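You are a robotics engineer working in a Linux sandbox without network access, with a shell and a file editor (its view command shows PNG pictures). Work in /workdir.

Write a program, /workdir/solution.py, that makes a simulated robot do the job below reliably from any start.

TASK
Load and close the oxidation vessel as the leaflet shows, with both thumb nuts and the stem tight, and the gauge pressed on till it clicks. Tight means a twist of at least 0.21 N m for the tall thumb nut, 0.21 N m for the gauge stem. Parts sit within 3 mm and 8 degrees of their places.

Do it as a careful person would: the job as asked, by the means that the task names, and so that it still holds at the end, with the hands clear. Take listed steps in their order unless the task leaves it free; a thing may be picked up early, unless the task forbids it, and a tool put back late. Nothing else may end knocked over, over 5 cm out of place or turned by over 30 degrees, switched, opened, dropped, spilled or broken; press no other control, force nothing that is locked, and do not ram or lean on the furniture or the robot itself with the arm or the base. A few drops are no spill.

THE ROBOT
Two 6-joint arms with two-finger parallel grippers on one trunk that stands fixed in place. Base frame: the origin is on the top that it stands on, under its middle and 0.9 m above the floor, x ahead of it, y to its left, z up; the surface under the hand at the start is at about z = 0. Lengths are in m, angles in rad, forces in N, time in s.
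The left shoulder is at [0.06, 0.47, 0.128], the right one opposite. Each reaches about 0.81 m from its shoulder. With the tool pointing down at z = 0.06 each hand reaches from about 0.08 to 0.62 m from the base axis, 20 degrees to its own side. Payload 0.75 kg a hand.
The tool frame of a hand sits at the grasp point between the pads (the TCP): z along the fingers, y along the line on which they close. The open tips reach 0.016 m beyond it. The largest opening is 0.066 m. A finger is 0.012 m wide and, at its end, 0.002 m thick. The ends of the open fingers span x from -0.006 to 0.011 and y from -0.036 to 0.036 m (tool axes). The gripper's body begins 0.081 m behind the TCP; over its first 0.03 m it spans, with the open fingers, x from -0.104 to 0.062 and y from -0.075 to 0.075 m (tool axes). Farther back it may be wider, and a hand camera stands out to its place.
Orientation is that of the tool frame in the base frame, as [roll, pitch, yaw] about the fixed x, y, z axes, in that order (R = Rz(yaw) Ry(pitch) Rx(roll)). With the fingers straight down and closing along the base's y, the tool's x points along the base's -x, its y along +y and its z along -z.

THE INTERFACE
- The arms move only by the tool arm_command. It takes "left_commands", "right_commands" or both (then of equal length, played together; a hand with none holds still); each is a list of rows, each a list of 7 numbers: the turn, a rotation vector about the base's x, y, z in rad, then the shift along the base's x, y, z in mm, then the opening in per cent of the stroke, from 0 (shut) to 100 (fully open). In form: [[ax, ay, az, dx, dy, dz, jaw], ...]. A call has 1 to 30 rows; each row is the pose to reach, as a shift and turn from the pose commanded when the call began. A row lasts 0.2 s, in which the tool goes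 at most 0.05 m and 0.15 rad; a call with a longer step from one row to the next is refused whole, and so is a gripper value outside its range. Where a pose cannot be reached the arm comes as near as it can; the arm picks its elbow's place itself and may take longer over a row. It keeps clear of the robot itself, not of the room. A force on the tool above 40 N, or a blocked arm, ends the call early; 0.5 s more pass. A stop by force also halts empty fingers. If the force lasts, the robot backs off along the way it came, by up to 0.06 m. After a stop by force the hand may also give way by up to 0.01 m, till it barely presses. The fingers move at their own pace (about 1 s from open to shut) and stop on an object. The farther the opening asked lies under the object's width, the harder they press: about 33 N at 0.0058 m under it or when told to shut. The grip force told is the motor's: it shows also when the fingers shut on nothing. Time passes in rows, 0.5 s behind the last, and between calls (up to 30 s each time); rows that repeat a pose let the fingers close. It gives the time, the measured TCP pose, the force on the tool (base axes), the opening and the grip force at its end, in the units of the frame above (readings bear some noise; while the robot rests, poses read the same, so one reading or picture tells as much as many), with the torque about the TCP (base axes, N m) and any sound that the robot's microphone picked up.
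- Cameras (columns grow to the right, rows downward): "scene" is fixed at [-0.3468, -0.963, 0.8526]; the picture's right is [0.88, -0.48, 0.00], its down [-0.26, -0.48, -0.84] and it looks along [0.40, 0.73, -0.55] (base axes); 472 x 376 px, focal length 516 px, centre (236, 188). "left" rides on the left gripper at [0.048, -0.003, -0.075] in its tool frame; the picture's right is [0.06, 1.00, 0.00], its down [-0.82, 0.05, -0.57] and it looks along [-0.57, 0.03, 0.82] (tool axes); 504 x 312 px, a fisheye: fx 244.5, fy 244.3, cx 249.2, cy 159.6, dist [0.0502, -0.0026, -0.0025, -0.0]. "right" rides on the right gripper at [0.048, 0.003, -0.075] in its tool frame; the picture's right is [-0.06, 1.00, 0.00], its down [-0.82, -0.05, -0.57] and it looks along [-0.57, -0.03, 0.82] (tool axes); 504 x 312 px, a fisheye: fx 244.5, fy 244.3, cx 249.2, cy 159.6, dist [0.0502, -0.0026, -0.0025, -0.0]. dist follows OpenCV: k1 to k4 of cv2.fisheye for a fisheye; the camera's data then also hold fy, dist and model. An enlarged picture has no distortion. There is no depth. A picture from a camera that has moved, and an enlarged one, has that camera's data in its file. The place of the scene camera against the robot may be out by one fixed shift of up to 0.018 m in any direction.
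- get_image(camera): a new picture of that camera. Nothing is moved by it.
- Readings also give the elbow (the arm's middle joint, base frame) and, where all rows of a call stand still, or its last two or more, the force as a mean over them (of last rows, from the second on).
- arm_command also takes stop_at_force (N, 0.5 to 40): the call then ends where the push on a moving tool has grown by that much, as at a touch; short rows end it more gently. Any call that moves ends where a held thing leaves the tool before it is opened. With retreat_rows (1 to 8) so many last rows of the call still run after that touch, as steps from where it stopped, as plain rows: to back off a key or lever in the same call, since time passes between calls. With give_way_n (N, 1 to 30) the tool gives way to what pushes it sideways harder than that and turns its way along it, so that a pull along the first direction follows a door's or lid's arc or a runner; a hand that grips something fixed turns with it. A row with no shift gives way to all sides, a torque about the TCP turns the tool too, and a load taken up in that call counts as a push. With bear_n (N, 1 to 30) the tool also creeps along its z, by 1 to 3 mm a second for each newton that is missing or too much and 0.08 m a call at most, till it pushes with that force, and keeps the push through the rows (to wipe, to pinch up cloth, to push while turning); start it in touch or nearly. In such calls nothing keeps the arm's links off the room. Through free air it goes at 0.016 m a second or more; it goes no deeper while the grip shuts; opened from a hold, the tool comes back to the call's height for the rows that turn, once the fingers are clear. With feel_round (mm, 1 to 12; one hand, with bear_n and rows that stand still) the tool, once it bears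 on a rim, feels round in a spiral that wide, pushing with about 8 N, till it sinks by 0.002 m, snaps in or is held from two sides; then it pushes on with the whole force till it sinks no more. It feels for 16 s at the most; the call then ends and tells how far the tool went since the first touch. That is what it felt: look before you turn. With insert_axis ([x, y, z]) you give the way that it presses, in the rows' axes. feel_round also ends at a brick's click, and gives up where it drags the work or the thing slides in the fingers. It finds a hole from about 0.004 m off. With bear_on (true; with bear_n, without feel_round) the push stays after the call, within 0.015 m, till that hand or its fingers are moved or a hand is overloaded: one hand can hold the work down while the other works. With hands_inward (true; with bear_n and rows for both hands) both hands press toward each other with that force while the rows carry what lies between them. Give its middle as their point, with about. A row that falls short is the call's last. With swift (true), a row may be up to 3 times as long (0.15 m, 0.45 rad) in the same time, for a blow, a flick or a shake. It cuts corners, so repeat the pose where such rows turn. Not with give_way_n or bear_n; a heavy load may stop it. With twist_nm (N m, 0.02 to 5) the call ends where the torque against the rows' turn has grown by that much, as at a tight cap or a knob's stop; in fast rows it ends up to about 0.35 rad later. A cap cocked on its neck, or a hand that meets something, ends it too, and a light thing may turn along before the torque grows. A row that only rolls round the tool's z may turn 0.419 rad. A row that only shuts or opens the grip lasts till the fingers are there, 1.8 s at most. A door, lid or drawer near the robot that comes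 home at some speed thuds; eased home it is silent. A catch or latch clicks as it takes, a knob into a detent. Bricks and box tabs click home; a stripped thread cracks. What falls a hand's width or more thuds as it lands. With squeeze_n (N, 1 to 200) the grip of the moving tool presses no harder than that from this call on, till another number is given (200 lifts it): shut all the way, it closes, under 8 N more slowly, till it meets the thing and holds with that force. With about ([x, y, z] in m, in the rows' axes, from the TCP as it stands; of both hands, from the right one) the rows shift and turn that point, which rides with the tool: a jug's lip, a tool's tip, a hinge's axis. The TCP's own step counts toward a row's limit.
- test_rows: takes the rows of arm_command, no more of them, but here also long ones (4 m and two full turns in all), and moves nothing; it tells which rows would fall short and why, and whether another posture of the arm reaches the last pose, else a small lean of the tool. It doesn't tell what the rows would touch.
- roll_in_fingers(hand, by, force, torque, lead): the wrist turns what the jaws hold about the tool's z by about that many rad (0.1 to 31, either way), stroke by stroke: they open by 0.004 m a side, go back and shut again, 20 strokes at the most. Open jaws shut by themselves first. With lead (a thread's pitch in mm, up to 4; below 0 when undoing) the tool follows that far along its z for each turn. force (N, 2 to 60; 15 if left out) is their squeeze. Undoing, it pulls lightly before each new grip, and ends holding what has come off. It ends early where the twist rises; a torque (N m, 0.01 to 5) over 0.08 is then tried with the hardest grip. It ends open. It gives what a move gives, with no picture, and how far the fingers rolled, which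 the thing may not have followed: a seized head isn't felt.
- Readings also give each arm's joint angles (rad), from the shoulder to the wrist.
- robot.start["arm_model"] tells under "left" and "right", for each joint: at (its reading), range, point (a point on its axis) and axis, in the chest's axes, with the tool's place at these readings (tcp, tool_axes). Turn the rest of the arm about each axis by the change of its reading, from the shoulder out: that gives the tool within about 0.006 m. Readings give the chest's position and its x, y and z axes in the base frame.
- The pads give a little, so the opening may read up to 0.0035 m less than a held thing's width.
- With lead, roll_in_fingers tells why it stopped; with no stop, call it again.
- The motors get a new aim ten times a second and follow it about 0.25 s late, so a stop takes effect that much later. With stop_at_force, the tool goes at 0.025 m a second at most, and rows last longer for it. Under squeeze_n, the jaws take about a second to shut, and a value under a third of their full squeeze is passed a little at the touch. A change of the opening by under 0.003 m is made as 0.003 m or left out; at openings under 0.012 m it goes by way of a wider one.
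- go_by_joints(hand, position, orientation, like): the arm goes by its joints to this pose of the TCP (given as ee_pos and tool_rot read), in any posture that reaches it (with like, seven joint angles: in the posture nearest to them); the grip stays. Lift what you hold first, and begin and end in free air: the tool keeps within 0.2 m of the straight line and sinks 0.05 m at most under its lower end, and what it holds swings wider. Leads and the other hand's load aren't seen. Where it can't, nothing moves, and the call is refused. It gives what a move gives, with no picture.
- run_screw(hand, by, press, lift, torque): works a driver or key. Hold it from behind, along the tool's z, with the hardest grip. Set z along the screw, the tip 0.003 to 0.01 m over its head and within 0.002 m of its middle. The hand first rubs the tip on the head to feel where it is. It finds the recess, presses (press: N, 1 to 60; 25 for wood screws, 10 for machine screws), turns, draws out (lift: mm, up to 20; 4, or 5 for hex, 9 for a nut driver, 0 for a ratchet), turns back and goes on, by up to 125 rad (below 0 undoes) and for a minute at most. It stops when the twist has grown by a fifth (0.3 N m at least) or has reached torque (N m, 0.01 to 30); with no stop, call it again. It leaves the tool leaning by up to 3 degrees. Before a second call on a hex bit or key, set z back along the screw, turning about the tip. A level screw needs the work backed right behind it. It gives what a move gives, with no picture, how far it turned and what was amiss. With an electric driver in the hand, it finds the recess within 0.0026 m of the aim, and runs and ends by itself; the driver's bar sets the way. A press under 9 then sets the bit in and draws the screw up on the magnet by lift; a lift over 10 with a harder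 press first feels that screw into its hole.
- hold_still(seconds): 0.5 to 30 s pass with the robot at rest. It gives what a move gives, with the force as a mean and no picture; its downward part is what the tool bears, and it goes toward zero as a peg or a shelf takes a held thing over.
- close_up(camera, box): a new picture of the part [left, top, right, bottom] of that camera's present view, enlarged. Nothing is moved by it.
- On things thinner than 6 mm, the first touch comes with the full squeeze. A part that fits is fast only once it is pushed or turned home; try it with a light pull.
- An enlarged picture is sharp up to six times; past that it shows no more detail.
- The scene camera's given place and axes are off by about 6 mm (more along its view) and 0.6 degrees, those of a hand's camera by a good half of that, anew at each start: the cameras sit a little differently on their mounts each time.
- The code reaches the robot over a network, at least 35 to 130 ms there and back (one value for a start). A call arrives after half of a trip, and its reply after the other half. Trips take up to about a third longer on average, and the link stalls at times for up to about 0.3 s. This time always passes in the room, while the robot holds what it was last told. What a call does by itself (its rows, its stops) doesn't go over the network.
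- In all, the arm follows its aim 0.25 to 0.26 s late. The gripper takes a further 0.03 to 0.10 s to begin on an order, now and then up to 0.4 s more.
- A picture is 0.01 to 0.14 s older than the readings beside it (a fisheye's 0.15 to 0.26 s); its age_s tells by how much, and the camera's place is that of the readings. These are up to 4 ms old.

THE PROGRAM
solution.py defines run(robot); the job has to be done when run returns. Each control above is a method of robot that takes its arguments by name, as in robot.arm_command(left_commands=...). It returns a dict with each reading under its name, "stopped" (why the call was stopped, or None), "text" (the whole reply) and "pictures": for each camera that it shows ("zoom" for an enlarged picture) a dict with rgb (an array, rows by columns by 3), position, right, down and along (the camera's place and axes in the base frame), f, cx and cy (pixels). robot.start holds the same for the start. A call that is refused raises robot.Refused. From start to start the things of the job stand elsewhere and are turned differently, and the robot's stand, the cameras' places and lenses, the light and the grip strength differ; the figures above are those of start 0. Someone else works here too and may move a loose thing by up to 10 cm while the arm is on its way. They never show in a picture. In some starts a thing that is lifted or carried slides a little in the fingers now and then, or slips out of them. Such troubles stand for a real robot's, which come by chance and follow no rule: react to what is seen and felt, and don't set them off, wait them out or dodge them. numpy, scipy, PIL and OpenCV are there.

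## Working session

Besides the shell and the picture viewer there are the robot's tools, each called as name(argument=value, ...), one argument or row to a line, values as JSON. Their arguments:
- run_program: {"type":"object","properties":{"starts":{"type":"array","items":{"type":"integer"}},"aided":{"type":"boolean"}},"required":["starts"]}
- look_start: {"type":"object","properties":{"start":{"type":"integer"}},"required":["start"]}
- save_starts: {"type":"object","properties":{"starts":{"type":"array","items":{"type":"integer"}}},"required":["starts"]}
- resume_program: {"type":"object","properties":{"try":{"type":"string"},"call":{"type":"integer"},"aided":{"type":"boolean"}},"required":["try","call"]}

Start 0 reads:
clock: 0.0
left_ee_pos: [0.3101, 0.1698, 0.2581]
left_tool_rot: [3.127, -0.012, 3.14]
left_wrist_force: [0.5, -0.8, 0.2]
left_moment: [0.0, -0.02, 0.04]
left_grip_width: 0.0661
left_grip_force: 0.0
left_joint angles: [0.876, 0.127, 0.0, 1.309, 0.002, 1.723, 0.873]
left_elbow: [0.1222, 0.3951, 0.4182]
right_ee_pos: [0.3457, -0.0667, 0.2563]
right_tool_rot: [-3.123, -0.014, -3.131]
right_wrist_force: [0.4, 0.2, -0.5]
right_moment: [0.01, 0.0, -0.02]
right_grip_width: 0.0661
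right_grip_force: 0.0
right_joint angles: [0.955, 0.623, 0.0, 0.539, 0.002, 2.004, 0.944]
right_elbow: [0.1889, -0.288, 0.3368]
chest position: [-0.0001, 0.0, 0.128]
chest axes: [[1.0, 0.0004, 0.0], [-0.0004, 1.0, 0.0], [0.0, 0.0, 1.0]]
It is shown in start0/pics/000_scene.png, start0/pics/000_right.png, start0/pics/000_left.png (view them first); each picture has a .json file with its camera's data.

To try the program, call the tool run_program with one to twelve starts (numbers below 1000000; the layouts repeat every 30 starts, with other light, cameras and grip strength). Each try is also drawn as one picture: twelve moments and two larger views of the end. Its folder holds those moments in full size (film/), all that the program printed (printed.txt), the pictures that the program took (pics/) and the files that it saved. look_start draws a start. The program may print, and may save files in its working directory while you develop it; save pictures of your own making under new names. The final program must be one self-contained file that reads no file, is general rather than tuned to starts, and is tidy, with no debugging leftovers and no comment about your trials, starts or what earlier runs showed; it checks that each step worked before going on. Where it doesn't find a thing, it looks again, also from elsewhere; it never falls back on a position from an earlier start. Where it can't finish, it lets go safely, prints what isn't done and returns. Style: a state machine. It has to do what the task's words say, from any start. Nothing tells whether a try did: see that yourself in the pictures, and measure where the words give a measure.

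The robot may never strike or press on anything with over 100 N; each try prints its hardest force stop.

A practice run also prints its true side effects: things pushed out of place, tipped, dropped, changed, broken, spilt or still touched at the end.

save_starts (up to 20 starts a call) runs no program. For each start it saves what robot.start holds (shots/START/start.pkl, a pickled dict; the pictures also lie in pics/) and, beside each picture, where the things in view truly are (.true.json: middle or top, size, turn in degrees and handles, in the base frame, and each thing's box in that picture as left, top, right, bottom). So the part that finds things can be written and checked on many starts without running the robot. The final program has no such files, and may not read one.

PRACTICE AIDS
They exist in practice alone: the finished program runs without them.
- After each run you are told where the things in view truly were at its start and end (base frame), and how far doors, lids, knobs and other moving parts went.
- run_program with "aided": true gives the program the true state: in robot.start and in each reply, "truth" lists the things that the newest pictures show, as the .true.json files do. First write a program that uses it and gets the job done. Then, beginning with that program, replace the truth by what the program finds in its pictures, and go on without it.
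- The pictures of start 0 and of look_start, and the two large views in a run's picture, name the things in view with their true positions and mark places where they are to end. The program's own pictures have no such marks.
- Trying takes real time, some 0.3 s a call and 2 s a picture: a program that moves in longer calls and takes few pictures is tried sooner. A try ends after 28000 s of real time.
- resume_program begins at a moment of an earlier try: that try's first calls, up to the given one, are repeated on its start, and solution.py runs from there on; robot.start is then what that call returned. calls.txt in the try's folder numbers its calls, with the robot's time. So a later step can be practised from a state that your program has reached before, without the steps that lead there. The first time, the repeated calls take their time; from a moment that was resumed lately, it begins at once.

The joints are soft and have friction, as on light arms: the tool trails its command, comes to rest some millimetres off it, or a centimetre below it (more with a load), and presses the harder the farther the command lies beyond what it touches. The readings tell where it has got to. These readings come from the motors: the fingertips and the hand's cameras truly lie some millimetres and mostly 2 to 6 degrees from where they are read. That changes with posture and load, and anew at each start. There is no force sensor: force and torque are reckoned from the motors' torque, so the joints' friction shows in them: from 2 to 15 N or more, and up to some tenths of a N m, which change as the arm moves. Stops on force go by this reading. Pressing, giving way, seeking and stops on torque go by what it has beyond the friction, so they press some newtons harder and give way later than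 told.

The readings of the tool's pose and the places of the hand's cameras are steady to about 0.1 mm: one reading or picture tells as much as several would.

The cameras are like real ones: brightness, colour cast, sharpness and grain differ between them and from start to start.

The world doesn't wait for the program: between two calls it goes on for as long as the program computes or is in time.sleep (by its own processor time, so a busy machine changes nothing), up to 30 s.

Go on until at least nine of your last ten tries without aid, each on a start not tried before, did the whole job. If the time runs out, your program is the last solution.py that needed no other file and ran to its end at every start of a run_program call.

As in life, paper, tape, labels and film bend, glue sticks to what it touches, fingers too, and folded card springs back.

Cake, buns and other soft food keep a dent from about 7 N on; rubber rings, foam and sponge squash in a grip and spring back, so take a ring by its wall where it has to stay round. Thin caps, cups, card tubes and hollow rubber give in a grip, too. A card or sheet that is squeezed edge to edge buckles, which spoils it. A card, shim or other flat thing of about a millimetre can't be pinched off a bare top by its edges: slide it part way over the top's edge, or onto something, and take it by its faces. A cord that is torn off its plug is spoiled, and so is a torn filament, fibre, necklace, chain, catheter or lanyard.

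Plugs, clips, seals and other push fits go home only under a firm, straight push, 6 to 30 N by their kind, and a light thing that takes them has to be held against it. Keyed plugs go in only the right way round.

```bash
cd /workdir; ls -laR . | head -60; cat start0/pics/*.json
```

```text
.:
total 16
drwxr-xr-x  4 agent agent 4096 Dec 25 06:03 .
drwxr-xr-x 22 root  root  4096 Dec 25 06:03 ..
drwxr-xr-x  2 agent agent 4096 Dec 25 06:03 pics
drwxr-xr-x  3 agent agent 4096 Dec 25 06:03 start0

./pics:
total 8
drwxr-xr-x 2 agent agent 4096 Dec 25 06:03 .
drwxr-xr-x 4 agent agent 4096 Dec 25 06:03 ..

./start0:
total 12
drwxr-xr-x 3 agent agent 4096 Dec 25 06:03 .
drwxr-xr-x 4 agent agent 4096 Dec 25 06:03 ..
drwxr-xr-x 2 agent agent 4096 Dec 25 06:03 pics

./start0/pics:
total 744
drwxr-xr-x 2 agent agent   4096 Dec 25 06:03 .
drwxr-xr-x 3 agent agent   4096 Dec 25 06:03 ..
-rw-r--r-- 1 agent agent    272 Jan  1  1970 000_left.json
-rw-r--r-- 1 agent agent 215991 Jan  1  1970 000_left.png
-rw-r--r-- 1 agent agent    275 Jan  1  1970 000_right.json
-rw-r--r-- 1 agent agent 225399 Jan  1  1970 000_right.png
-rw-r--r-- 1 agent agent    197 Jan  1  1970 000_scene.json
-rw-r--r-- 1 agent agent 291108 Jan  1  1970 000_scene.png
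{"position": [0.2631, 0.1657, 0.3332], "right": [-0.0583, 0.9982, 0.016], "down": [0.8245, 0.0391, 0.5646], "along": [0.5629, 0.0461, -0.8252], "f": 244.5, "cx": 249.2, "cy": 159.6, "fy": 244.3, "dist": [0.0502, -0.0026, -0.0025, -0.0], "model": "fisheye", "age_s": 0.192}{"position": [0.2988, -0.063, 0.3312], "right": [0.0486, 0.9987, -0.0181], "down": [0.8255, -0.0299, 0.5637], "along": [0.5624, -0.0423, -0.8258], "f": 244.5, "cx": 249.2, "cy": 159.6, "fy": 244.3, "dist": [0.0502, -0.0026, -0.0025, -0.0], "model": "fisheye", "age_s": 0.195}{"position": [-0.3468, -0.963, 0.8526], "right": [0.8764, -0.4816, 0.0], "down": [-0.264, -0.4804, -0.8364], "along": [0.4028, 0.733, -0.5481], "f": 516.5, "cx": 236.0, "cy": 188.0, "age_s": 0.101}
```

View /workdir/start0/pics/000_scene.png

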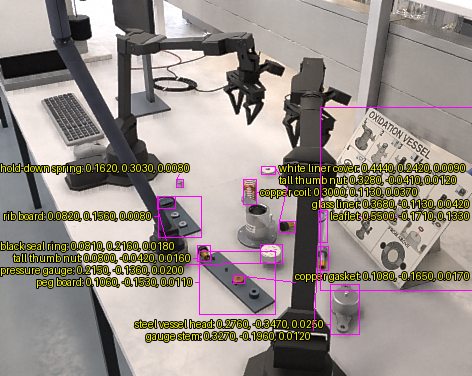

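View /workdir/start0/pics/000_right.png

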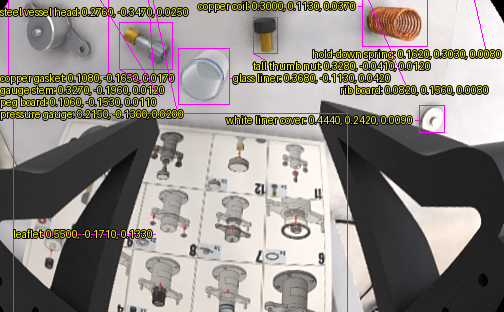

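View /workdir/start0/pics/000_left.png

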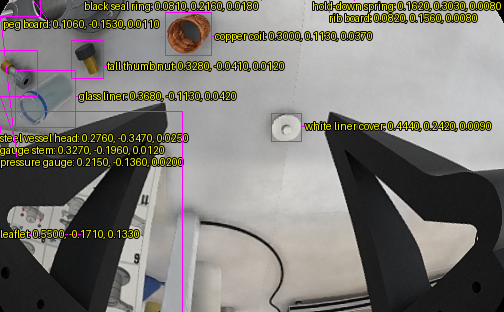

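save_starts(
  starts=[0,1,2,3,4,5,6,7,8,9,10,11,12,13,14,15,16,17,18,19],
)

```text
shots/0: start.pkl, pics/000_scene.true.json, pics/000_right.true.json, pics/000_left.true.json
shots/1: start.pkl, pics/000_scene.true.json, pics/000_right.true.json, pics/000_left.true.json
shots/2: start.pkl, pics/000_scene.true.json, pics/000_right.true.json, pics/000_left.true.json
shots/3: start.pkl, pics/000_scene.true.json, pics/000_right.true.json, pics/000_left.true.json
shots/4: start.pkl, pics/000_scene.true.json, pics/000_right.true.json, pics/000_left.true.json
shots/5: start.pkl, pics/000_scene.true.json, pics/000_right.true.json, pics/000_left.true.json
shots/6: start.pkl, pics/000_scene.true.json, pics/000_right.true.json, pics/000_left.true.json
shots/7: start.pkl, pics/000_scene.true.json, pics/000_right.true.json, pics/000_left.true.json
shots/8: start.pkl, pics/000_scene.true.json, pics/000_right.true.json, pics/000_left.true.json
shots/9: start.pkl, pics/000_scene.true.json, pics/000_right.true.json, pics/000_left.true.json
shots/10: start.pkl, pics/000_scene.true.json, pics/000_right.true.json, pics/000_left.true.json
shots/11: start.pkl, pics/000_scene.true.json, pics/000_right.true.json, pics/000_left.true.json
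shots/12: start.pkl, pics/000_scene.true.json, pics/000_right.true.json, pics/000_left.true.json
shots/13: start.pkl, pics/000_scene.true.json, pics/000_right.true.json, pics/000_left.true.json
shots/14: start.pkl, pics/000_scene.true.json, pics/000_right.true.json, pics/000_left.true.json
shots/15: start.pkl, pics/000_scene.true.json, pics/000_right.true.json, pics/000_left.true.json
shots/16: start.pkl, pics/000_scene.true.json, pics/000_right.true.json, pics/000_left.true.json
shots/17: start.pkl, pics/000_scene.true.json, pics/000_right.true.json, pics/000_left.true.json
shots/18: start.pkl, pics/000_scene.true.json, pics/000_right.true.json, pics/000_left.true.json
shots/19: start.pkl, pics/000_scene.true.json, pics/000_right.true.json, pics/000_left.true.json
```

save_starts(
  starts=[20,21,22,23,24,25,26,27,28,29],
)

```text
shots/20: start.pkl, pics/000_scene.true.json, pics/000_right.true.json, pics/000_left.true.json
shots/21: start.pkl, pics/000_scene.true.json, pics/000_right.true.json, pics/000_left.true.json
shots/22: start.pkl, pics/000_scene.true.json, pics/000_right.true.json, pics/000_left.true.json
shots/23: start.pkl, pics/000_scene.true.json, pics/000_right.true.json, pics/000_left.true.json
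shots/24: start.pkl, pics/000_scene.true.json, pics/000_right.true.json, pics/000_left.true.json
shots/25: start.pkl, pics/000_scene.true.json, pics/000_right.true.json, pics/000_left.true.json
shots/26: start.pkl, pics/000_scene.true.json, pics/000_right.true.json, pics/000_left.true.json
shots/27: start.pkl, pics/000_scene.true.json, pics/000_right.true.json, pics/000_left.true.json
shots/28: start.pkl, pics/000_scene.true.json, pics/000_right.true.json, pics/000_left.true.json
shots/29: start.pkl, pics/000_scene.true.json, pics/000_right.true.json, pics/000_left.true.json
```

```bash
cd /workdir; cat shots/0/pics/000_scene.true.json; echo; python3 -c "
import pickle
s=pickle.load(open('shots/0/start.pkl','rb'))
for k,v in s.items():
    if k=='pictures':
        for c,p in v.items(): print(c,{a:(b if a!='rgb' else b.shape) for a,b in p.items()})
    else: print(k,':',v)
"; nproc; free -g; python3 -V; pip list 2>/dev/null
```

```text
{"time_s": 0.0, "things": [{"name": "glass liner", "centre": [0.368, -0.113, 0.042], "size": [0.046, 0.046, 0.084], "yaw": 10.0, "tilt": 0, "foot_top_z": [0.0, 0.084], "box": [318, 210, 327, 242]}, {"name": "copper coil", "centre": [0.3, 0.113, 0.037], "size": [0.038, 0.038, 0.074], "yaw": -103.0, "tilt": 0, "foot_top_z": [0.0, 0.074], "box": [243, 179, 256, 204]}, {"name": "white liner cover", "centre": [0.444, 0.242, 0.009], "size": [0.046, 0.046, 0.017], "yaw": -85.0, "tilt": 0, "foot_top_z": [0.0, 0.017], "box": [261, 166, 275, 174]}, {"name": "hold-down spring", "centre": [0.162, 0.303, 0.008], "size": [0.023, 0.022, 0.016], "yaw": -74.0, "tilt": 0, "foot_top_z": [0.0, 0.016], "box": [176, 179, 183, 187]}, {"name": "black seal ring", "centre": [0.081, 0.216, 0.018], "size": [0.059, 0.059, 0.004], "yaw": -89.0, "tilt": 0, "foot_top_z":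 [0.016, 0.02], "box": [157, 196, 175, 208]}, {"name": "steel vessel head", "centre": [0.276, -0.347, 0.025], "size": [0.148, 0.062, 0.05], "yaw": 48.0, "tilt": 0, "foot_top_z": [0.0, 0.05], "box": [330, 284, 359, 334]}, {"name": "copper gasket", "centre": [0.108, -0.165, 0.017], "size": [0.024, 0.023, 0.002], "yaw": -81.0, "tilt": 0, "foot_top_z": [0.016, 0.018], "box": [233, 275, 244, 283]}, {"name": "tall thumb nut", "centre": [0.08, -0.042, 0.016], "size": [0.028, 0.028, 0.04], "yaw": 87.0, "tilt": 95, "foot_top_z": [0.0, 0.032], "box": [197, 245, 210, 261]}, {"name": "tall thumb nut", "centre": [0.328, -0.041, 0.012], "size": [0.028, 0.028, 0.04], "yaw": -37.0, "tilt": 78, "foot_top_z": [-0.008, 0.032], "box": [279, 221, 295, 232]}, {"name": "gauge stem", "centre": [0.327, -0.196, 0.012], "size": [0.028, 0.028, 0.061], "yaw": -126.0, "tilt": 96, "foot_top_z": [-0.005, 0.029], "box": [317, 246, 328, 270]}, {"name": "pressure gauge", "centre": [0.215, -0.136, 0.02], "size": [0.052, 0.052, 0.039], "yaw": 123.0, "tilt": 0, "foot_top_z": [0.0, 0.039], "box": [260, 244, 282, 263]}, {"name": "leaflet", "centre": [0.55, -0.171, 0.133], "size": [0.42, 0.193, 0.265], "yaw": -99.0, "tilt": 0, "foot_top_z": [0.0, 0.265], "box": [320, 107, 472, 290]}, {"name": "rib board", "centre": [0.082, 0.156, 0.008], "size": [0.19, 0.076, 0.016], "yaw": -89.0, "tilt": 0, "foot_top_z": [0.0, 0.016], "box": [158, 196, 201, 237]}, {"name": "peg board", "centre": [0.106, -0.153, 0.011], "size": [0.22, 0.06, 0.022], "yaw": -81.0, "tilt": 0, "foot_top_z": [0.0, 0.022], "box": [199, 251, 275, 314]}]}
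stopped : None
text : clock: 0.0
left_ee_pos: [0.3101, 0.1698, 0.2581]
left_tool_rot: [3.127, -0.012, 3.14]
left_wrist_force: [0.5, -0.8, 0.2]
left_moment: [0.0, -0.02, 0.04]
left_grip_width: 0.0661
left_grip_force: 0.0
left_joint angles: [0.876, 0.127, 0.0, 1.309, 0.002, 1.723, 0.873]
left_elbow: [0.1222, 0.3951, 0.4182]
right_ee_pos: [0.3457, -0.0667, 0.2563]
right_tool_rot: [-3.123, -0.014, -3.131]
right_wrist_force: [0.4, 0.2, -0.5]
right_moment: [0.01, 0.0, -0.02]
right_grip_width: 0.0661
right_grip_force: 0.0
right_joint angles: [0.955, 0.623, 0.0, 0.539, 0.002, 2.004, 0.944]
right_elbow: [0.1889, -0.288, 0.3368]
chest position: [-0.0001, 0.0, 0.128]
chest axes: [[1.0, 0.0004, 0.0], [-0.0004, 1.0, 0.0], [0.0, 0.0, 1.0]]
clock : 0.0
left_ee_pos : [0.3101, 0.1698, 0.2581]
left_tool_rot : [3.127, -0.012, 3.14]
left_wrist_force : [0.5, -0.8, 0.2]
left_moment : [0.0, -0.02, 0.04]
left_grip_width : 0.0661
left_grip_force : 0.0
left_joint angles : [0.876, 0.127, 0.0, 1.309, 0.002, 1.723, 0.873]
left_elbow : [0.1222, 0.3951, 0.4182]
right_ee_pos : [0.3457, -0.0667, 0.2563]
right_tool_rot : [-3.123, -0.014, -3.131]
right_wrist_force : [0.4, 0.2, -0.5]
right_moment : [0.01, 0.0, -0.02]
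right_grip_width : 0.0661
right_grip_force : 0.0
right_joint angles : [0.955, 0.623, 0.0, 0.539, 0.002, 2.004, 0.944]
right_elbow : [0.1889, -0.288, 0.3368]
chest position : [-0.0001, 0.0, 0.128]
chest axes : [[1.0, 0.0004, 0.0], [-0.0004, 1.0, 0.0], [0.0, 0.0, 1.0]]
scene {'position': array([-0.3468, -0.963 ,  0.8526]), 'right': array([ 0.8764, -0.4816,  0.    ]), 'down': array([-0.264 , -0.4804, -0.8364]), 'along': array([ 0.4028,  0.733 , -0.5481]), 'f': 516.5, 'cx': 236.0, 'cy': 188.0, 'age_s': 0.101, 'rgb': (376, 472, 3)}
right {'position': array([ 0.2988, -0.063 ,  0.3312]), 'right': array([ 0.0486,  0.9987, -0.0181]), 'down': array([ 0.8255, -0.0299,  0.5637]), 'along': array([ 0.5624, -0.0423, -0.8258]), 'f': 244.5, 'cx': 249.2, 'cy': 159.6, 'fy': 244.3, 'dist': array([ 0.0502, -0.0026, -0.0025, -0.    ]), 'model': 'fisheye', 'age_s': 0.195, 'rgb': (312, 504, 3)}
left {'position': array([0.2631, 0.1657, 0.3332]), 'right': array([-0.0583,  0.9982,  0.016 ]), 'down': array([0.8245, 0.0391, 0.5646]), 'along': array([ 0.5629,  0.0461, -0.8252]), 'f': 244.5, 'cx': 249.2, 'cy': 159.6, 'fy': 244.3, 'dist': array([ 0.0502, -0.0026, -0.0025, -0.    ]), 'model': 'fisheye', 'age_s': 0.192, 'rgb': (312, 504, 3)}
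arm_model : {'left': {'at': [0.87546, 0.12793, 0.0, 1.30952, 0.00175, 1.72351, 0.87197], 'range': [[-3.05433, 3.05433], [-1.81514, 1.22173], [0.0, 0.0], [0.03491, 3.10669], [-3.05433, 3.05433], [-1.8326, 2.19911], [-3.05433, 3.05433]], 'point': [[0.06, 0.47, -0.048], [0.06, 0.47, 0.0], [0.06, 0.47, 0.0], [0.1224, 0.3953, 0.29], [0.2494, 0.2431, 0.3166], [0.3129, 0.167, 0.3299], [0.3114, 0.1684, 0.2252]], 'axis': [[0.0, 0.0, -1.0], [0.7678, 0.6407, 0.0], [0.0, 0.0, 0.0], [0.7678, 0.6407, 0.0], [-0.635, 0.761, -0.133], [0.768, 0.6405, -0.0017], [0.0137, -0.0137, 0.9998]], 'slides': [False, False, False, False, False, False, False], 'tcp': [0.3102, 0.1697, 0.1302], 'tool_axes': [[-0.9999, 0.0028, 0.013], [0.0029, 0.9999, 0.0137], [-0.0129, 0.0137, -0.9998]]}, 'right': {'at': [0.95435, 0.62361, 0.0, 0.53861, 0.00122, 2.00329, 0.9444], 'range': [[-3.05433, 3.05433], [-1.81514, 1.22173], [0.0, 0.0], [0.03491, 3.10669], [-3.05433, 3.05433], [-1.8326, 2.19911], [-3.05433, 3.05433]], 'point': [[0.06, -0.47, -0.048], [0.06, -0.47, 0.0], [0.06, -0.47, 0.0], [0.1893, -0.2876, 0.2088], [0.2954, -0.1379, 0.2882], [0.3484, -0.063, 0.3279], [0.3469, -0.065, 0.2232]], 'axis': [[0.0, 0.0, 1.0], [-0.8159, 0.5782, 0.0], [0.0, 0.0, 0.0], [-0.8159, 0.5782, 0.0], [0.5306, 0.7488, 0.3972], [-0.8162, 0.5778, 0.0012], [-0.0149, -0.019, -0.9997]], 'slides': [False, False, False, False, False, False, False], 'tcp': [0.3455, -0.0668, 0.1283], 'tool_axes': [[-0.9999, -0.0095, 0.0143], [-0.0098, 0.9998, -0.0188], [-0.0141, -0.0189, -0.9997]]}}
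2
               total        used        free      shared  buff/cache   available
Mem:               3           0           3           0           0           3
Swap:              0           0           0
Python 3.13.15
```

View /workdir/view/scenes0.png

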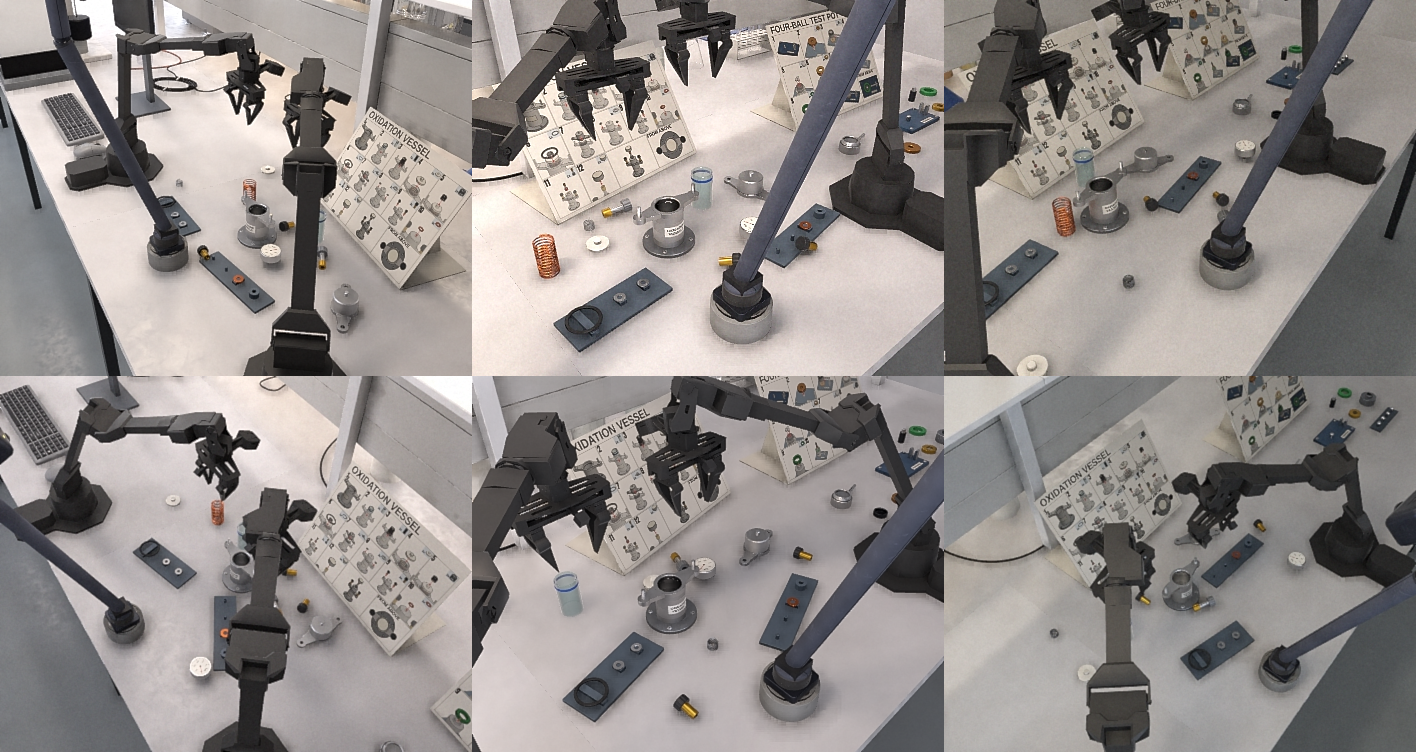

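View /workdir/view/scenes1.png

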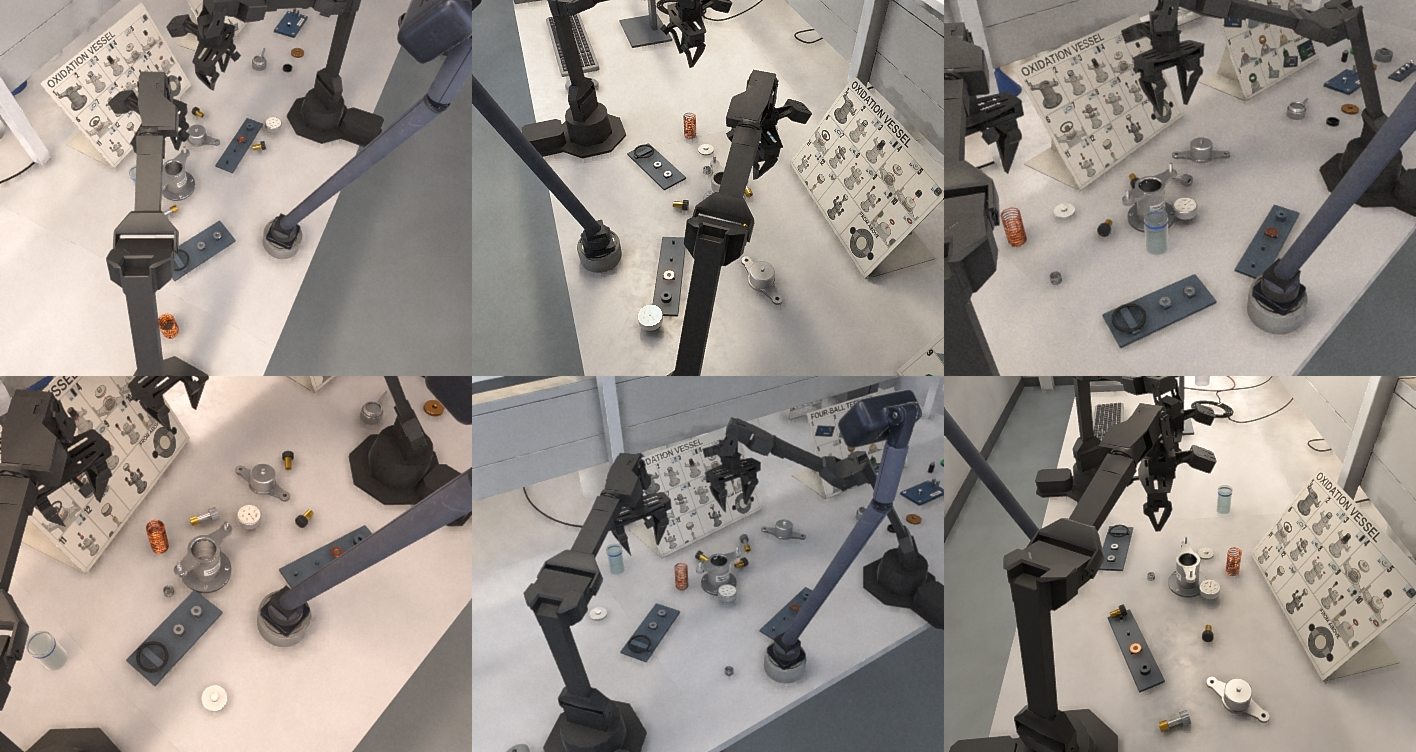

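```bash
cd /workdir; python3 -c "
import json,collections
T=collections.defaultdict(list)
for i in range(30):
    d={}
    for c in ['scene','left','right']:
        for t in json.load(open(f'shots/{i}/pics/000_{c}.true.json'))['things']:
            d[(t['name'],tuple(t.get('centre',t.get('top',[]))))]=t
    for t in d.values(): T[t['name']].append((i,t))
for n,l in T.items():
    print(n,len(l),l[0][1].get('size'), set(k for _,t in l for k in t))
    if len(l)>=20:
        print('   ',' '.join(f\"{i}:({t['centre'][0]*1000:.0f},{t['centre'][1]*1000:.0f},{t['yaw']:.0f},{t['tilt']})\" for i,t in l))
"
```

```text
glass liner 30 [0.046, 0.046, 0.084] {'yaw', 'size', 'name', 'centre', 'foot_top_z', 'tilt', 'box'}
    0:(368,-113,10,0) 1:(298,-161,103,0) 2:(412,-48,-168,0) 3:(413,60,66,0) 4:(443,158,153,0) 5:(375,165,-98,0) 6:(425,21,-149,0) 7:(540,223,-28,0) 8:(266,29,-79,0) 9:(263,346,19,0) 10:(554,194,155,0) 11:(491,284,-122,0) 12:(234,91,171,0) 13:(335,248,68,0) 14:(609,180,-3,0) 15:(540,235,69,0) 16:(359,121,174,0) 17:(357,342,122,0) 18:(323,198,58,0) 19:(56,310,33,0) 20:(253,300,155,0) 21:(7,97,-63,0) 22:(215,177,-14,0) 23:(412,205,-156,0) 24:(498,248,18,0) 25:(356,150,162,0) 26:(233,-99,-42,0) 27:(383,-10,116,0) 28:(426,132,-109,0) 29:(506,263,75,0)
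copper coil 30 [0.038, 0.038, 0.074] {'yaw', 'size', 'name', 'centre', 'foot_top_z', 'tilt', 'box'}
    0:(300,113,-103,0) 1:(305,190,-3,0) 2:(326,97,89,0) 3:(400,187,-177,0) 4:(550,285,124,0) 5:(443,132,28,0) 6:(141,324,58,0) 7:(346,366,0,0) 8:(489,208,109,0) 9:(302,46,82,0) 10:(388,66,55,0) 11:(468,3,125,0) 12:(487,279,-178,0) 13:(393,95,149,0) 14:(136,297,163,0) 15:(211,447,-146,0) 16:(230,238,85,0) 17:(212,37,-5,0) 18:(375,352,-168,0) 19:(374,498,-2,0) 20:(426,-19,133,0) 21:(514,293,156,0) 22:(350,207,171,0) 23:(104,327,171,0) 24:(211,311,-9,0) 25:(378,82,171,0) 26:(346,77,-101,0) 27:(312,354,-85,0) 28:(333,-91,143,0) 29:(21,152,11,0)
white liner cover 30 [0.046, 0.046, 0.017] {'yaw', 'size', 'name', 'centre', 'foot_top_z', 'tilt', 'box'}
    0:(444,242,-85,0) 1:(315,86,5,0) 2:(127,353,-130,0) 3:(325,331,-154,0) 4:(388,-12,159,0) 5:(376,305,-95,0) 6:(349,217,-99,0) 7:(367,280,-92,0) 8:(489,90,90,0) 9:(-7,195,18,0) 10:(409,316,168,0) 11:(404,76,74,0) 12:(386,34,-170,0) 13:(345,-104,39,0) 14:(527,311,-33,0) 15:(382,357,137,0) 16:(348,16,133,0) 17:(379,134,145,0) 18:(398,161,-2,0) 19:(255,311,162,0) 20:(514,78,-141,0) 21:(419,128,-129,0) 22:(467,221,-100,0) 23:(291,464,61,0) 24:(480,32,29,0) 25:(198,62,-28,0) 26:(338,-1,-154,0) 27:(369,280,111,0) 28:(53,120,-60,0) 29:(418,75,113,0)
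hold-down spring 30 [0.023, 0.022, 0.016] {'yaw', 'size', 'name', 'centre', 'foot_top_z', 'tilt', 'box'}
    0:(162,303,-74,0) 1:(377,71,-152,0) 2:(124,134,-5,0) 3:(531,32,-159,0) 4:(171,17,-180,0) 5:(522,280,121,0) 6:(315,116,-156,0) 7:(339,194,78,0) 8:(342,220,24,0) 9:(208,107,-95,0) 10:(58,124,-92,0) 11:(243,-3,61,0) 12:(373,190,-20,0) 13:(16,223,126,0) 14:(491,-44,1,0) 15:(396,107,-173,0) 16:(219,-35,55,0) 17:(450,152,33,0) 18:(186,163,-103,0) 19:(319,341,142,0) 20:(65,168,178,0) 21:(121,358,171,0) 22:(405,376,15,0) 23:(498,273,-47,0) 24:(258,15,6,0) 25:(141,296,83,0) 26:(298,218,157,0) 27:(80,298,-52,0) 28:(308,293,-175,0) 29:(356,354,138,0)
black seal ring 30 [0.059, 0.059, 0.004] {'yaw', 'size', 'name', 'centre', 'foot_top_z', 'tilt', 'box'}
    0:(81,216,-89,0) 1:(147,203,-85,0) 2:(306,312,-84,0) 3:(170,190,-76,0) 4:(230,248,-77,0) 5:(174,100,-105,0) 6:(212,173,-117,0) 7:(191,320,-71,0) 8:(169,193,-107,0) 9:(127,221,-87,0) 10:(244,272,-56,0) 11:(153,189,-99,0) 12:(95,289,-62,0) 13:(162,316,-61,0) 14:(361,190,-128,0) 15:(262,321,-83,0) 16:(116,145,-93,0) 17:(246,288,-126,0) 18:(220,446,-101,0) 19:(256,538,-102,0) 20:(220,215,-90,0) 21:(278,258,-84,0) 22:(106,256,-92,0) 23:(245,340,-90,0) 24:(163,171,-111,0) 25:(254,283,-94,0) 26:(174,199,-99,0) 27:(235,264,-105,0) 28:(268,219,-113,0) 29:(184,202,-113,0)
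steel vessel head 30 [0.148, 0.062, 0.05] {'yaw', 'size', 'name', 'centre', 'foot_top_z', 'tilt', 'box'}
    0:(276,-347,48,0) 1:(272,-282,10,0) 2:(344,-184,-117,0) 3:(417,-286,1,0) 4:(322,-268,-73,0) 5:(433,-224,58,0) 6:(376,-211,12,0) 7:(336,-196,101,0) 8:(414,-279,-136,0) 9:(256,-226,6,0) 10:(426,-336,39,0) 11:(406,-372,-42,0) 12:(372,-126,-158,0) 13:(362,-272,-85,0) 14:(408,-188,-104,0) 15:(331,-202,-93,0) 16:(306,-263,86,0) 17:(337,-304,-121,0) 18:(353,-63,-39,0) 19:(356,-10,-126,0) 20:(423,-342,93,0) 21:(309,-339,-72,0) 22:(272,-100,143,0) 23:(393,4,-131,0) 24:(146,-273,89,0) 25:(393,-215,-86,0) 26:(-2,-220,-89,0) 27:(439,-293,-55,0) 28:(295,-230,97,0) 29:(362,-243,-125,0)
copper gasket 30 [0.024, 0.023, 0.002] {'yaw', 'size', 'name', 'centre', 'foot_top_z', 'tilt', 'box'}
    0:(108,-165,-81,0) 1:(91,-261,-80,0) 2:(214,-199,-82,0) 3:(204,-163,-122,0) 4:(137,-175,-67,0) 5:(296,-233,-94,0) 6:(245,-262,-90,0) 7:(136,-121,-113,0) 8:(113,-151,-76,0) 9:(18,-190,-107,0) 10:(133,-142,-73,0) 11:(199,-236,-70,0) 12:(124,-199,-112,0) 13:(145,-162,-90,0) 14:(157,-227,-97,0) 15:(154,-151,-113,0) 16:(191,-253,-92,0) 17:(189,-201,-84,0) 18:(205,-55,-86,0) 19:(154,91,-61,0) 20:(259,-308,-89,0) 21:(111,-199,-82,0) 22:(106,-188,-110,0) 23:(173,-91,-69,0) 24:(245,-262,-90,0) 25:(222,-189,-94,0) 26:(115,-197,-110,0) 27:(130,-78,-74,0) 28:(132,-97,-75,0) 29:(245,-144,-92,0)
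tall thumb nut 60 [0.028, 0.028, 0.04] {'yaw', 'size', 'name', 'centre', 'foot_top_z', 'tilt', 'box'}
    0:(80,-42,87,95) 0:(328,-41,-37,78) 1:(110,-75,42,77) 1:(47,-217,-103,60) 2:(121,-168,-29,77) 2:(236,-65,78,78) 3:(428,-203,27,77) 3:(461,-94,-47,90) 4:(97,147,-173,77) 4:(221,-314,-167,90) 5:(407,51,-175,77) 5:(304,-372,160,90) 6:(186,-262,35,77) 6:(424,-301,165,90) 7:(356,-42,-143,77) 7:(229,85,153,90) 8:(377,66,-58,77) 8:(448,-82,-25,90) 9:(251,-311,133,77) 9:(120,-213,-89,90) 10:(455,-46,-156,77) 10:(366,-126,91,90) 11:(370,-205,78,77) 11:(158,-130,-170,78) 12:(160,55,148,77) 12:(177,-18,158,90) 13:(246,-47,42,77) 13:(313,122,-71,90) 14:(497,-286,-87,77) 14:(434,-30,-78,90) 15:(172,-93,-16,77) 15:(332,-71,95,90) 16:(413,-74,-84,77) 16:(174,-329,-32,77) 17:(74,-130,162,77) 17:(76,-299,65,90) 18:(293,-108,-149,78) 18:(392,51,-11,77) 19:(319,135,48,78) 19:(392,153,165,90) 20:(246,-82,-68,77) 20:(160,-327,169,90) 21:(365,59,106,77) 21:(356,-111,-105,90) 22:(121,-242,-30,96) 22:(99,-7,0,77) 23:(248,83,73,77) 23:(126,88,166,90) 24:(341,-256,29,77) 24:(343,-384,-48,90) 25:(186,-253,176,96) 25:(128,-124,149,90) 26:(166,-62,79,78) 26:(148,-351,-72,90) 27:(410,147,77,77) 27:(321,164,-24,90) 28:(412,-135,25,77) 28:(128,-176,67,78) 29:(433,211,37,77) 29:(344,160,-18,90)
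gauge stem 30 [0.028, 0.028, 0.061] {'yaw', 'size', 'name', 'centre', 'foot_top_z', 'tilt', 'box'}
    0:(327,-196,-126,96) 1:(386,1,81,96) 2:(60,-101,139,96) 3:(361,-166,-104,96) 4:(396,-92,53,96) 5:(268,-39,63,96) 6:(314,65,133,96) 7:(415,91,-91,96) 8:(382,-164,3,96) 9:(281,-65,63,96) 10:(438,-195,159,96) 11:(273,-413,-167,96) 12:(328,105,-38,96) 13:(142,18,172,96) 14:(291,-104,99,96) 15:(424,-177,74,96) 16:(259,-412,156,96) 17:(337,-54,163,96) 18:(86,59,117,96) 19:(409,248,-62,96) 20:(342,-180,-73,96) 21:(245,-41,-1,96) 22:(292,21,62,96) 23:(449,-143,-133,96) 24:(420,-145,111,96) 25:(328,-35,-154,96) 26:(293,-274,-7,96) 27:(246,58,174,96) 28:(397,208,-42,96) 29:(378,-73,171,96)
pressure gauge 30 [0.052, 0.052, 0.039] {'yaw', 'size', 'name', 'centre', 'foot_top_z', 'tilt', 'box'}
    0:(215,-136,123,0) 1:(139,-160,156,0) 2:(166,-354,93,0) 3:(98,-218,24,0) 4:(328,-105,-115,0) 5:(145,-317,153,0) 6:(178,-350,-175,0) 7:(66,-222,68,0) 8:(283,-75,49,0) 9:(203,-124,-57,0) 10:(268,-11,-147,0) 11:(391,-85,-151,0) 12:(390,-260,-125,0) 13:(137,-300,-72,0) 14:(178,-158,-9,0) 15:(473,-9,176,0) 16:(100,-223,30,0) 17:(278,-83,79,0) 18:(154,-246,84,0) 19:(108,-64,144,0) 20:(157,-231,-25,0) 21:(169,-346,-177,0) 22:(38,-271,-176,0) 23:(371,-196,105,0) 24:(440,-53,153,0) 25:(216,-351,90,0) 26:(283,-197,-170,0) 27:(117,-197,178,0) 28:(103,-302,12,0) 29:(158,-256,56,0)
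leaflet 27 [0.42, 0.193, 0.265] {'yaw', 'size', 'name', 'centre', 'foot_top_z', 'tilt', 'box'}
    0:(550,-171,-99,0) 1:(551,-76,-81,0) 2:(569,-134,-87,0) 3:(625,-235,-93,0) 4:(586,-168,-79,0) 5:(646,-89,-89,0) 6:(626,-210,-93,0) 7:(664,-66,-92,0) 8:(646,-175,-82,0) 9:(510,19,-74,0) 10:(646,-142,-83,0) 11:(660,-127,-81,0) 12:(591,-135,-97,0) 13:(536,38,-90,0) 14:(635,-85,-91,0) 15:(649,-95,-80,0) 16:(575,-55,-83,0) 17:(571,-133,-96,0) 20:(590,-218,-87,0) 21:(589,-167,-100,0) 22:(525,-75,-86,0) 24:(661,-174,-93,0) 25:(587,-144,-96,0) 26:(544,-156,-101,0) 27:(650,81,-70,0) 28:(613,-49,-79,0) 29:(626,-49,-74,0)
rib board 29 [0.19, 0.076, 0.016] {'yaw', 'size', 'name', 'centre', 'foot_top_z', 'tilt', 'box'}
    0:(82,156,-89,0) 1:(153,143,-85,0) 2:(312,253,-84,0) 3:(185,131,-76,0) 4:(244,190,-77,0) 5:(159,42,-105,0) 6:(185,120,-117,0) 7:(210,264,-71,0) 8:(151,136,-107,0) 9:(130,162,-87,0) 10:(277,222,-56,0) 11:(144,130,-99,0) 12:(123,236,-62,0) 13:(191,264,-61,0) 14:(324,142,-128,0) 15:(269,262,-83,0) 16:(113,85,-93,0) 17:(211,240,-126,0) 19:(244,479,-102,0) 20:(220,155,-90,0) 21:(284,198,-84,0) 22:(104,196,-92,0) 23:(245,280,-90,0) 24:(142,115,-111,0) 25:(249,223,-94,0) 26:(165,140,-99,0) 27:(220,206,-105,0) 28:(245,164,-113,0) 29:(161,147,-113,0)
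peg board 27 [0.22, 0.06, 0.022] {'yaw', 'size', 'name', 'centre', 'foot_top_z', 'tilt', 'box'}
    0:(106,-153,-81,0) 1:(88,-249,-80,0) 2:(213,-187,-82,0) 3:(210,-153,-122,0) 4:(132,-164,-67,0) 5:(297,-221,-94,0) 6:(245,-250,-90,0) 7:(141,-110,-113,0) 8:(110,-139,-76,0) 9:(21,-178,-107,0) 10:(129,-131,-73,0) 11:(195,-225,-70,0) 12:(129,-187,-112,0) 13:(145,-150,-90,0) 14:(159,-215,-97,0) 15:(159,-140,-113,0) 16:(191,-241,-92,0) 17:(188,-189,-84,0) 20:(259,-296,-89,0) 21:(109,-187,-82,0) 22:(110,-176,-110,0) 24:(245,-250,-90,0) 25:(223,-177,-94,0) 26:(119,-186,-110,0) 27:(127,-67,-74,0) 28:(129,-86,-75,0) 29:(245,-132,-92,0)
steel washer 58 [0.02, 0.019, 0.002] {'yaw', 'size', 'name', 'centre', 'foot_top_z', 'tilt', 'box'}
    1:(154,133,-85,0) 1:(158,83,-85,0) 2:(314,243,-84,0) 2:(319,193,-84,0) 3:(188,122,-76,0) 3:(200,73,-76,0) 4:(246,180,-77,0) 4:(257,132,-77,0) 5:(156,33,-105,0) 5:(143,-16,-105,0) 6:(180,111,-117,0) 6:(157,66,-117,0) 7:(213,254,-71,0) 7:(230,207,-71,0) 8:(148,127,-107,0) 8:(133,79,-107,0) 9:(131,151,-87,0) 9:(134,101,-87,0) 10:(282,214,-56,0) 10:(310,172,-56,0) 11:(142,120,-99,0) 11:(134,71,-99,0) 12:(128,227,-62,0) 12:(151,183,-62,0) 13:(196,255,-61,0) 13:(220,211,-61,0) 14:(318,135,-128,0) 14:(287,95,-128,0) 15:(271,252,-83,0) 15:(277,202,-83,0) 16:(112,75,-93,0) 16:(109,25,-93,0) 17:(205,232,-126,0) 17:(176,191,-126,0) 18:(207,377,-101,0) 18:(198,328,-101,0) 19:(242,470,-102,0) 19:(231,421,-102,0) 20:(221,145,-90,0) 20:(221,95,-90,0) 21:(285,188,-84,0) 21:(290,138,-84,0) 22:(104,186,-92,0) 22:(102,136,-92,0) 23:(245,270,-90,0) 23:(245,220,-90,0) 24:(138,105,-111,0) 24:(121,58,-111,0) 25:(249,213,-94,0) 25:(245,163,-94,0) 26:(164,130,-99,0) 26:(156,81,-99,0) 27:(218,196,-105,0) 27:(205,148,-105,0) 28:(241,155,-113,0) 28:(221,109,-113,0) 29:(158,138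,-113,0) 29:(138,92,-113,0)
steel ball pot 3 [0.119, 0.054, 0.032] {'yaw', 'size', 'name', 'centre', 'foot_top_z', 'tilt', 'box'}
black ball cup 2 [0.036, 0.036, 0.012] {'yaw', 'size', 'name', 'centre', 'foot_top_z', 'tilt', 'box'}
bronze thrust disc 2 [0.05, 0.05, 0.009] {'yaw', 'size', 'name', 'centre', 'foot_top_z', 'tilt', 'box'}
```

```bash
cd /workdir; cat > solution.py <<'EOF'
import numpy as np, cv2
from scipy.spatial.transform import Rotation as Rot
def save(n,p):
    cv2.imwrite(n+'.png',p['rgb'][:,:,::-1])
    print(n,{k:(v if k!='rgb' else v.shape) for k,v in p.items()})
def run(robot):
    print([a for a in dir(robot) if not a.startswith('_')])
    print(robot.start.keys())
    print(robot.start.get('truth'))
    # raise and tilt the right hand toward the leaflet
    n=10
    rows=[[0,-0.2*(i+1)/n,0,-10*(i+1)/n,-100*(i+1)/n,80*(i+1)/n,100] for i in range(n)]
    r=robot.arm_command(right_commands=rows)
    print(r['text']); print(r.keys()); print(r['pictures'].keys())
    rows=[[0,-1.0*(i+1)/n,0,0*(i+1)/n,0,0*(i+1)/n,100] for i in range(n)]
    r=robot.arm_command(right_commands=rows)
    print(r['text'])
    r=robot.get_image(camera='right'); print(r['text']); save('a',r['pictures']['right'])
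    for j,b in enumerate([[100,0,400,186],[100,0,250,93],[250,0,400,93],[100,93,250,186],[250,93,400,186]]):
        r=robot.close_up(camera='right',box=b); save('z%d'%j,r['pictures']['zoom'])
    print(r['text'])
    for j,b in enumerate([[320,100,472,290],[230,190,290,250]]):
        r=robot.close_up(camera='scene',box=b); save('s%d'%j,r['pictures']['zoom'])
EOF
```

```text
(no output)
```

run_program(
  starts=[0],
  aided=true,
)

```text
start 0: the program ran to its end; ended at 6 s after 10 calls; force stops 0; side effects: none; picture: runs/003_start0/film.png
truly, at the start (base frame, m): glass liner middle [0.368, -0.113, 0.042], turned 10.0 degrees; copper coil middle [0.3, 0.113, 0.037], turned -103.0 degrees; white liner cover middle [0.444, 0.242, 0.009], turned -85.0 degrees; hold-down spring middle [0.162, 0.303, 0.008], turned -74.0 degrees; black seal ring middle [0.081, 0.216, 0.018], turned -89.0 degrees; steel vessel head middle [0.276, -0.347, 0.025], turned 48.0 degrees; copper gasket middle [0.108, -0.165, 0.017], turned -81.0 degrees; tall thumb nut middle [0.08, -0.042, 0.016], turned 87.0 degrees; tall thumb nut middle [0.328, -0.041, 0.012], turned -37.0 degrees; gauge stem middle [0.327, -0.196, 0.012], turned -126.0 degrees; pressure gauge middle [0.215, -0.136, 0.02], turned 123.0 degrees; leaflet middle [0.55, -0.171, 0.133], turned -99.0 degrees; rib board middle [0.082, 0.156, 0.008], turned -89.0 degrees; peg board middle [0.106, -0.153, 0.011], turned -81.0 degrees
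truly, at the end (base frame, m): glass liner middle [0.368, -0.113, 0.042], turned 10.0 degrees; copper coil middle [0.3, 0.113, 0.037], turned -103.0 degrees; white liner cover middle [0.444, 0.242, 0.009], turned -85.0 degrees; hold-down spring middle [0.162, 0.303, 0.008], turned -74.0 degrees; black seal ring middle [0.081, 0.216, 0.018], turned -89.0 degrees; steel vessel head middle [0.276, -0.347, 0.025], turned 48.0 degrees; copper gasket middle [0.108, -0.165, 0.017], turned -81.0 degrees; tall thumb nut middle [0.08, -0.042, 0.016], turned 87.0 degrees; tall thumb nut middle [0.328, -0.041, 0.012], turned -37.0 degrees; gauge stem middle [0.327, -0.196, 0.012], turned -126.0 degrees; pressure gauge middle [0.215, -0.136, 0.02], turned 123.0 degrees; leaflet middle [0.55, -0.171, 0.133], turned -99.0 degrees; rib board middle [0.082, 0.156, 0.008], turned -89.0 degrees; peg board middle [0.106, -0.153, 0.011], turned -81.0 degrees
rip_force: 0.0
right_joint angles: [1.278, -0.127, 0.0, 1.763, -1.178, 1.283, 1.491]
right_elbow: [0.0661, -0.4499, 0.433]
right joints allow a turn about the tool's z of: [1.571, -4.538]
chest position: [-0.0001, 0.0, 0.128]
chest axes: [[1.0, 0.0, 0.0], [0.0, 1.0, 0.0], [0.0, 0.0, 1.0]]
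taken
a {'position': array([ 0.2498, -0.1626,  0.3211]), 'right': array([0.0177, 0.9994, 0.0305]), 'down': array([-0.2193, -0.0259,  0.9753]), 'along': array([ 0.9755, -0.024 ,  0.2187]), 'f': 244.5, 'cx': 249.2, 'cy': 159.6, 'fy': 244.3, 'dist': array([ 0.0502, -0.0026, -0.0025, -0.    ]), 'model': 'fisheye', 'age_s': 0.203, 'rgb': (312, 504, 3)}
z0 {'position': array([ 0.2499, -0.1626,  0.3212]), 'right': array([0.0176, 0.9994, 0.0303]), 'down': array([-0.2201, -0.0257,  0.9751]), 'along': array([ 0.9753, -0.0239,  0.2195]), 'f': 313.4, 'cx': 250.1, 'cy': 367.1, 'age_s': 0.19, 'rgb': (504, 504, 3)}
z1 {'position': array([ 0.25  , -0.1627,  0.3216]), 'right': array([0.0195, 0.9994, 0.0307]), 'down': array([-0.2223, -0.0256,  0.9747]), 'along': array([ 0.9748, -0.0258,  0.2216]), 'f': 628.3, 'cx': 501.6, 'cy': 607.9, 'age_s': 0.21, 'rgb': (504, 504, 3)}
z2 {'position': array([ 0.2498, -0.1629,  0.3218]), 'right': array([0.0214, 0.9993, 0.0302]), 'down': array([-0.224 , -0.0246,  0.9743]), 'along': array([ 0.9744, -0.0276,  0.2234]), 'f': 625.1, 'cx': -2.4, 'cy': 606.9, 'age_s': 0.216, 'rgb': (504, 504, 3)}
z3 {'position': array([ 0.2498, -0.163 ,  0.3218]), 'right': array([0.0217, 0.9993, 0.0299]), 'down': array([-0.2243, -0.0243,  0.9742]), 'along': array([ 0.9743, -0.0279,  0.2237]), 'f': 715.8, 'cx': 501.2, 'cy': 320.3, 'age_s': 0.213, 'rgb': (504, 504, 3)}
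z4 {'position': array([ 0.2498, -0.163 ,  0.3218]), 'right': array([0.0218, 0.9993, 0.0299]), 'down': array([-0.2244, -0.0242,  0.9742]), 'along': array([ 0.9743, -0.0279,  0.2237]), 'f': 712.7, 'cx': -2.4, 'cy': 320.2, 'age_s': 0.209, 'rgb': (504, 504, 3)}
2.91 times; it has an f, cx and cy of its own
s0 {'position': array([-0.3468, -0.963 ,  0.8526]), 'right': array([ 0.8764, -0.4816,  0.    ]), 'down': array([-0.264 , -0.4804, -0.8364]), 'along': array([ 0.4028,  0.733 , -0.5481]), 'f': 1022.2, 'cx': 5.0, 'cy': 174.1, 'age_s': 0.101, 'rgb': (376, 472, 3)}
s1 {'position': array([-0.3468, -0.963 ,  0.8526]), 'right': array([ 0.8764, -0.4816,  0.    ]), 'down': array([-0.264 , -0.4804, -0.8364]), 'along': array([ 0.4028,  0.733 , -0.5481]), 'f': 3236.9, 'cx': 85.6, 'cy': -12.5, 'age_s': 0.108, 'rgb': (376, 472, 3)}
```

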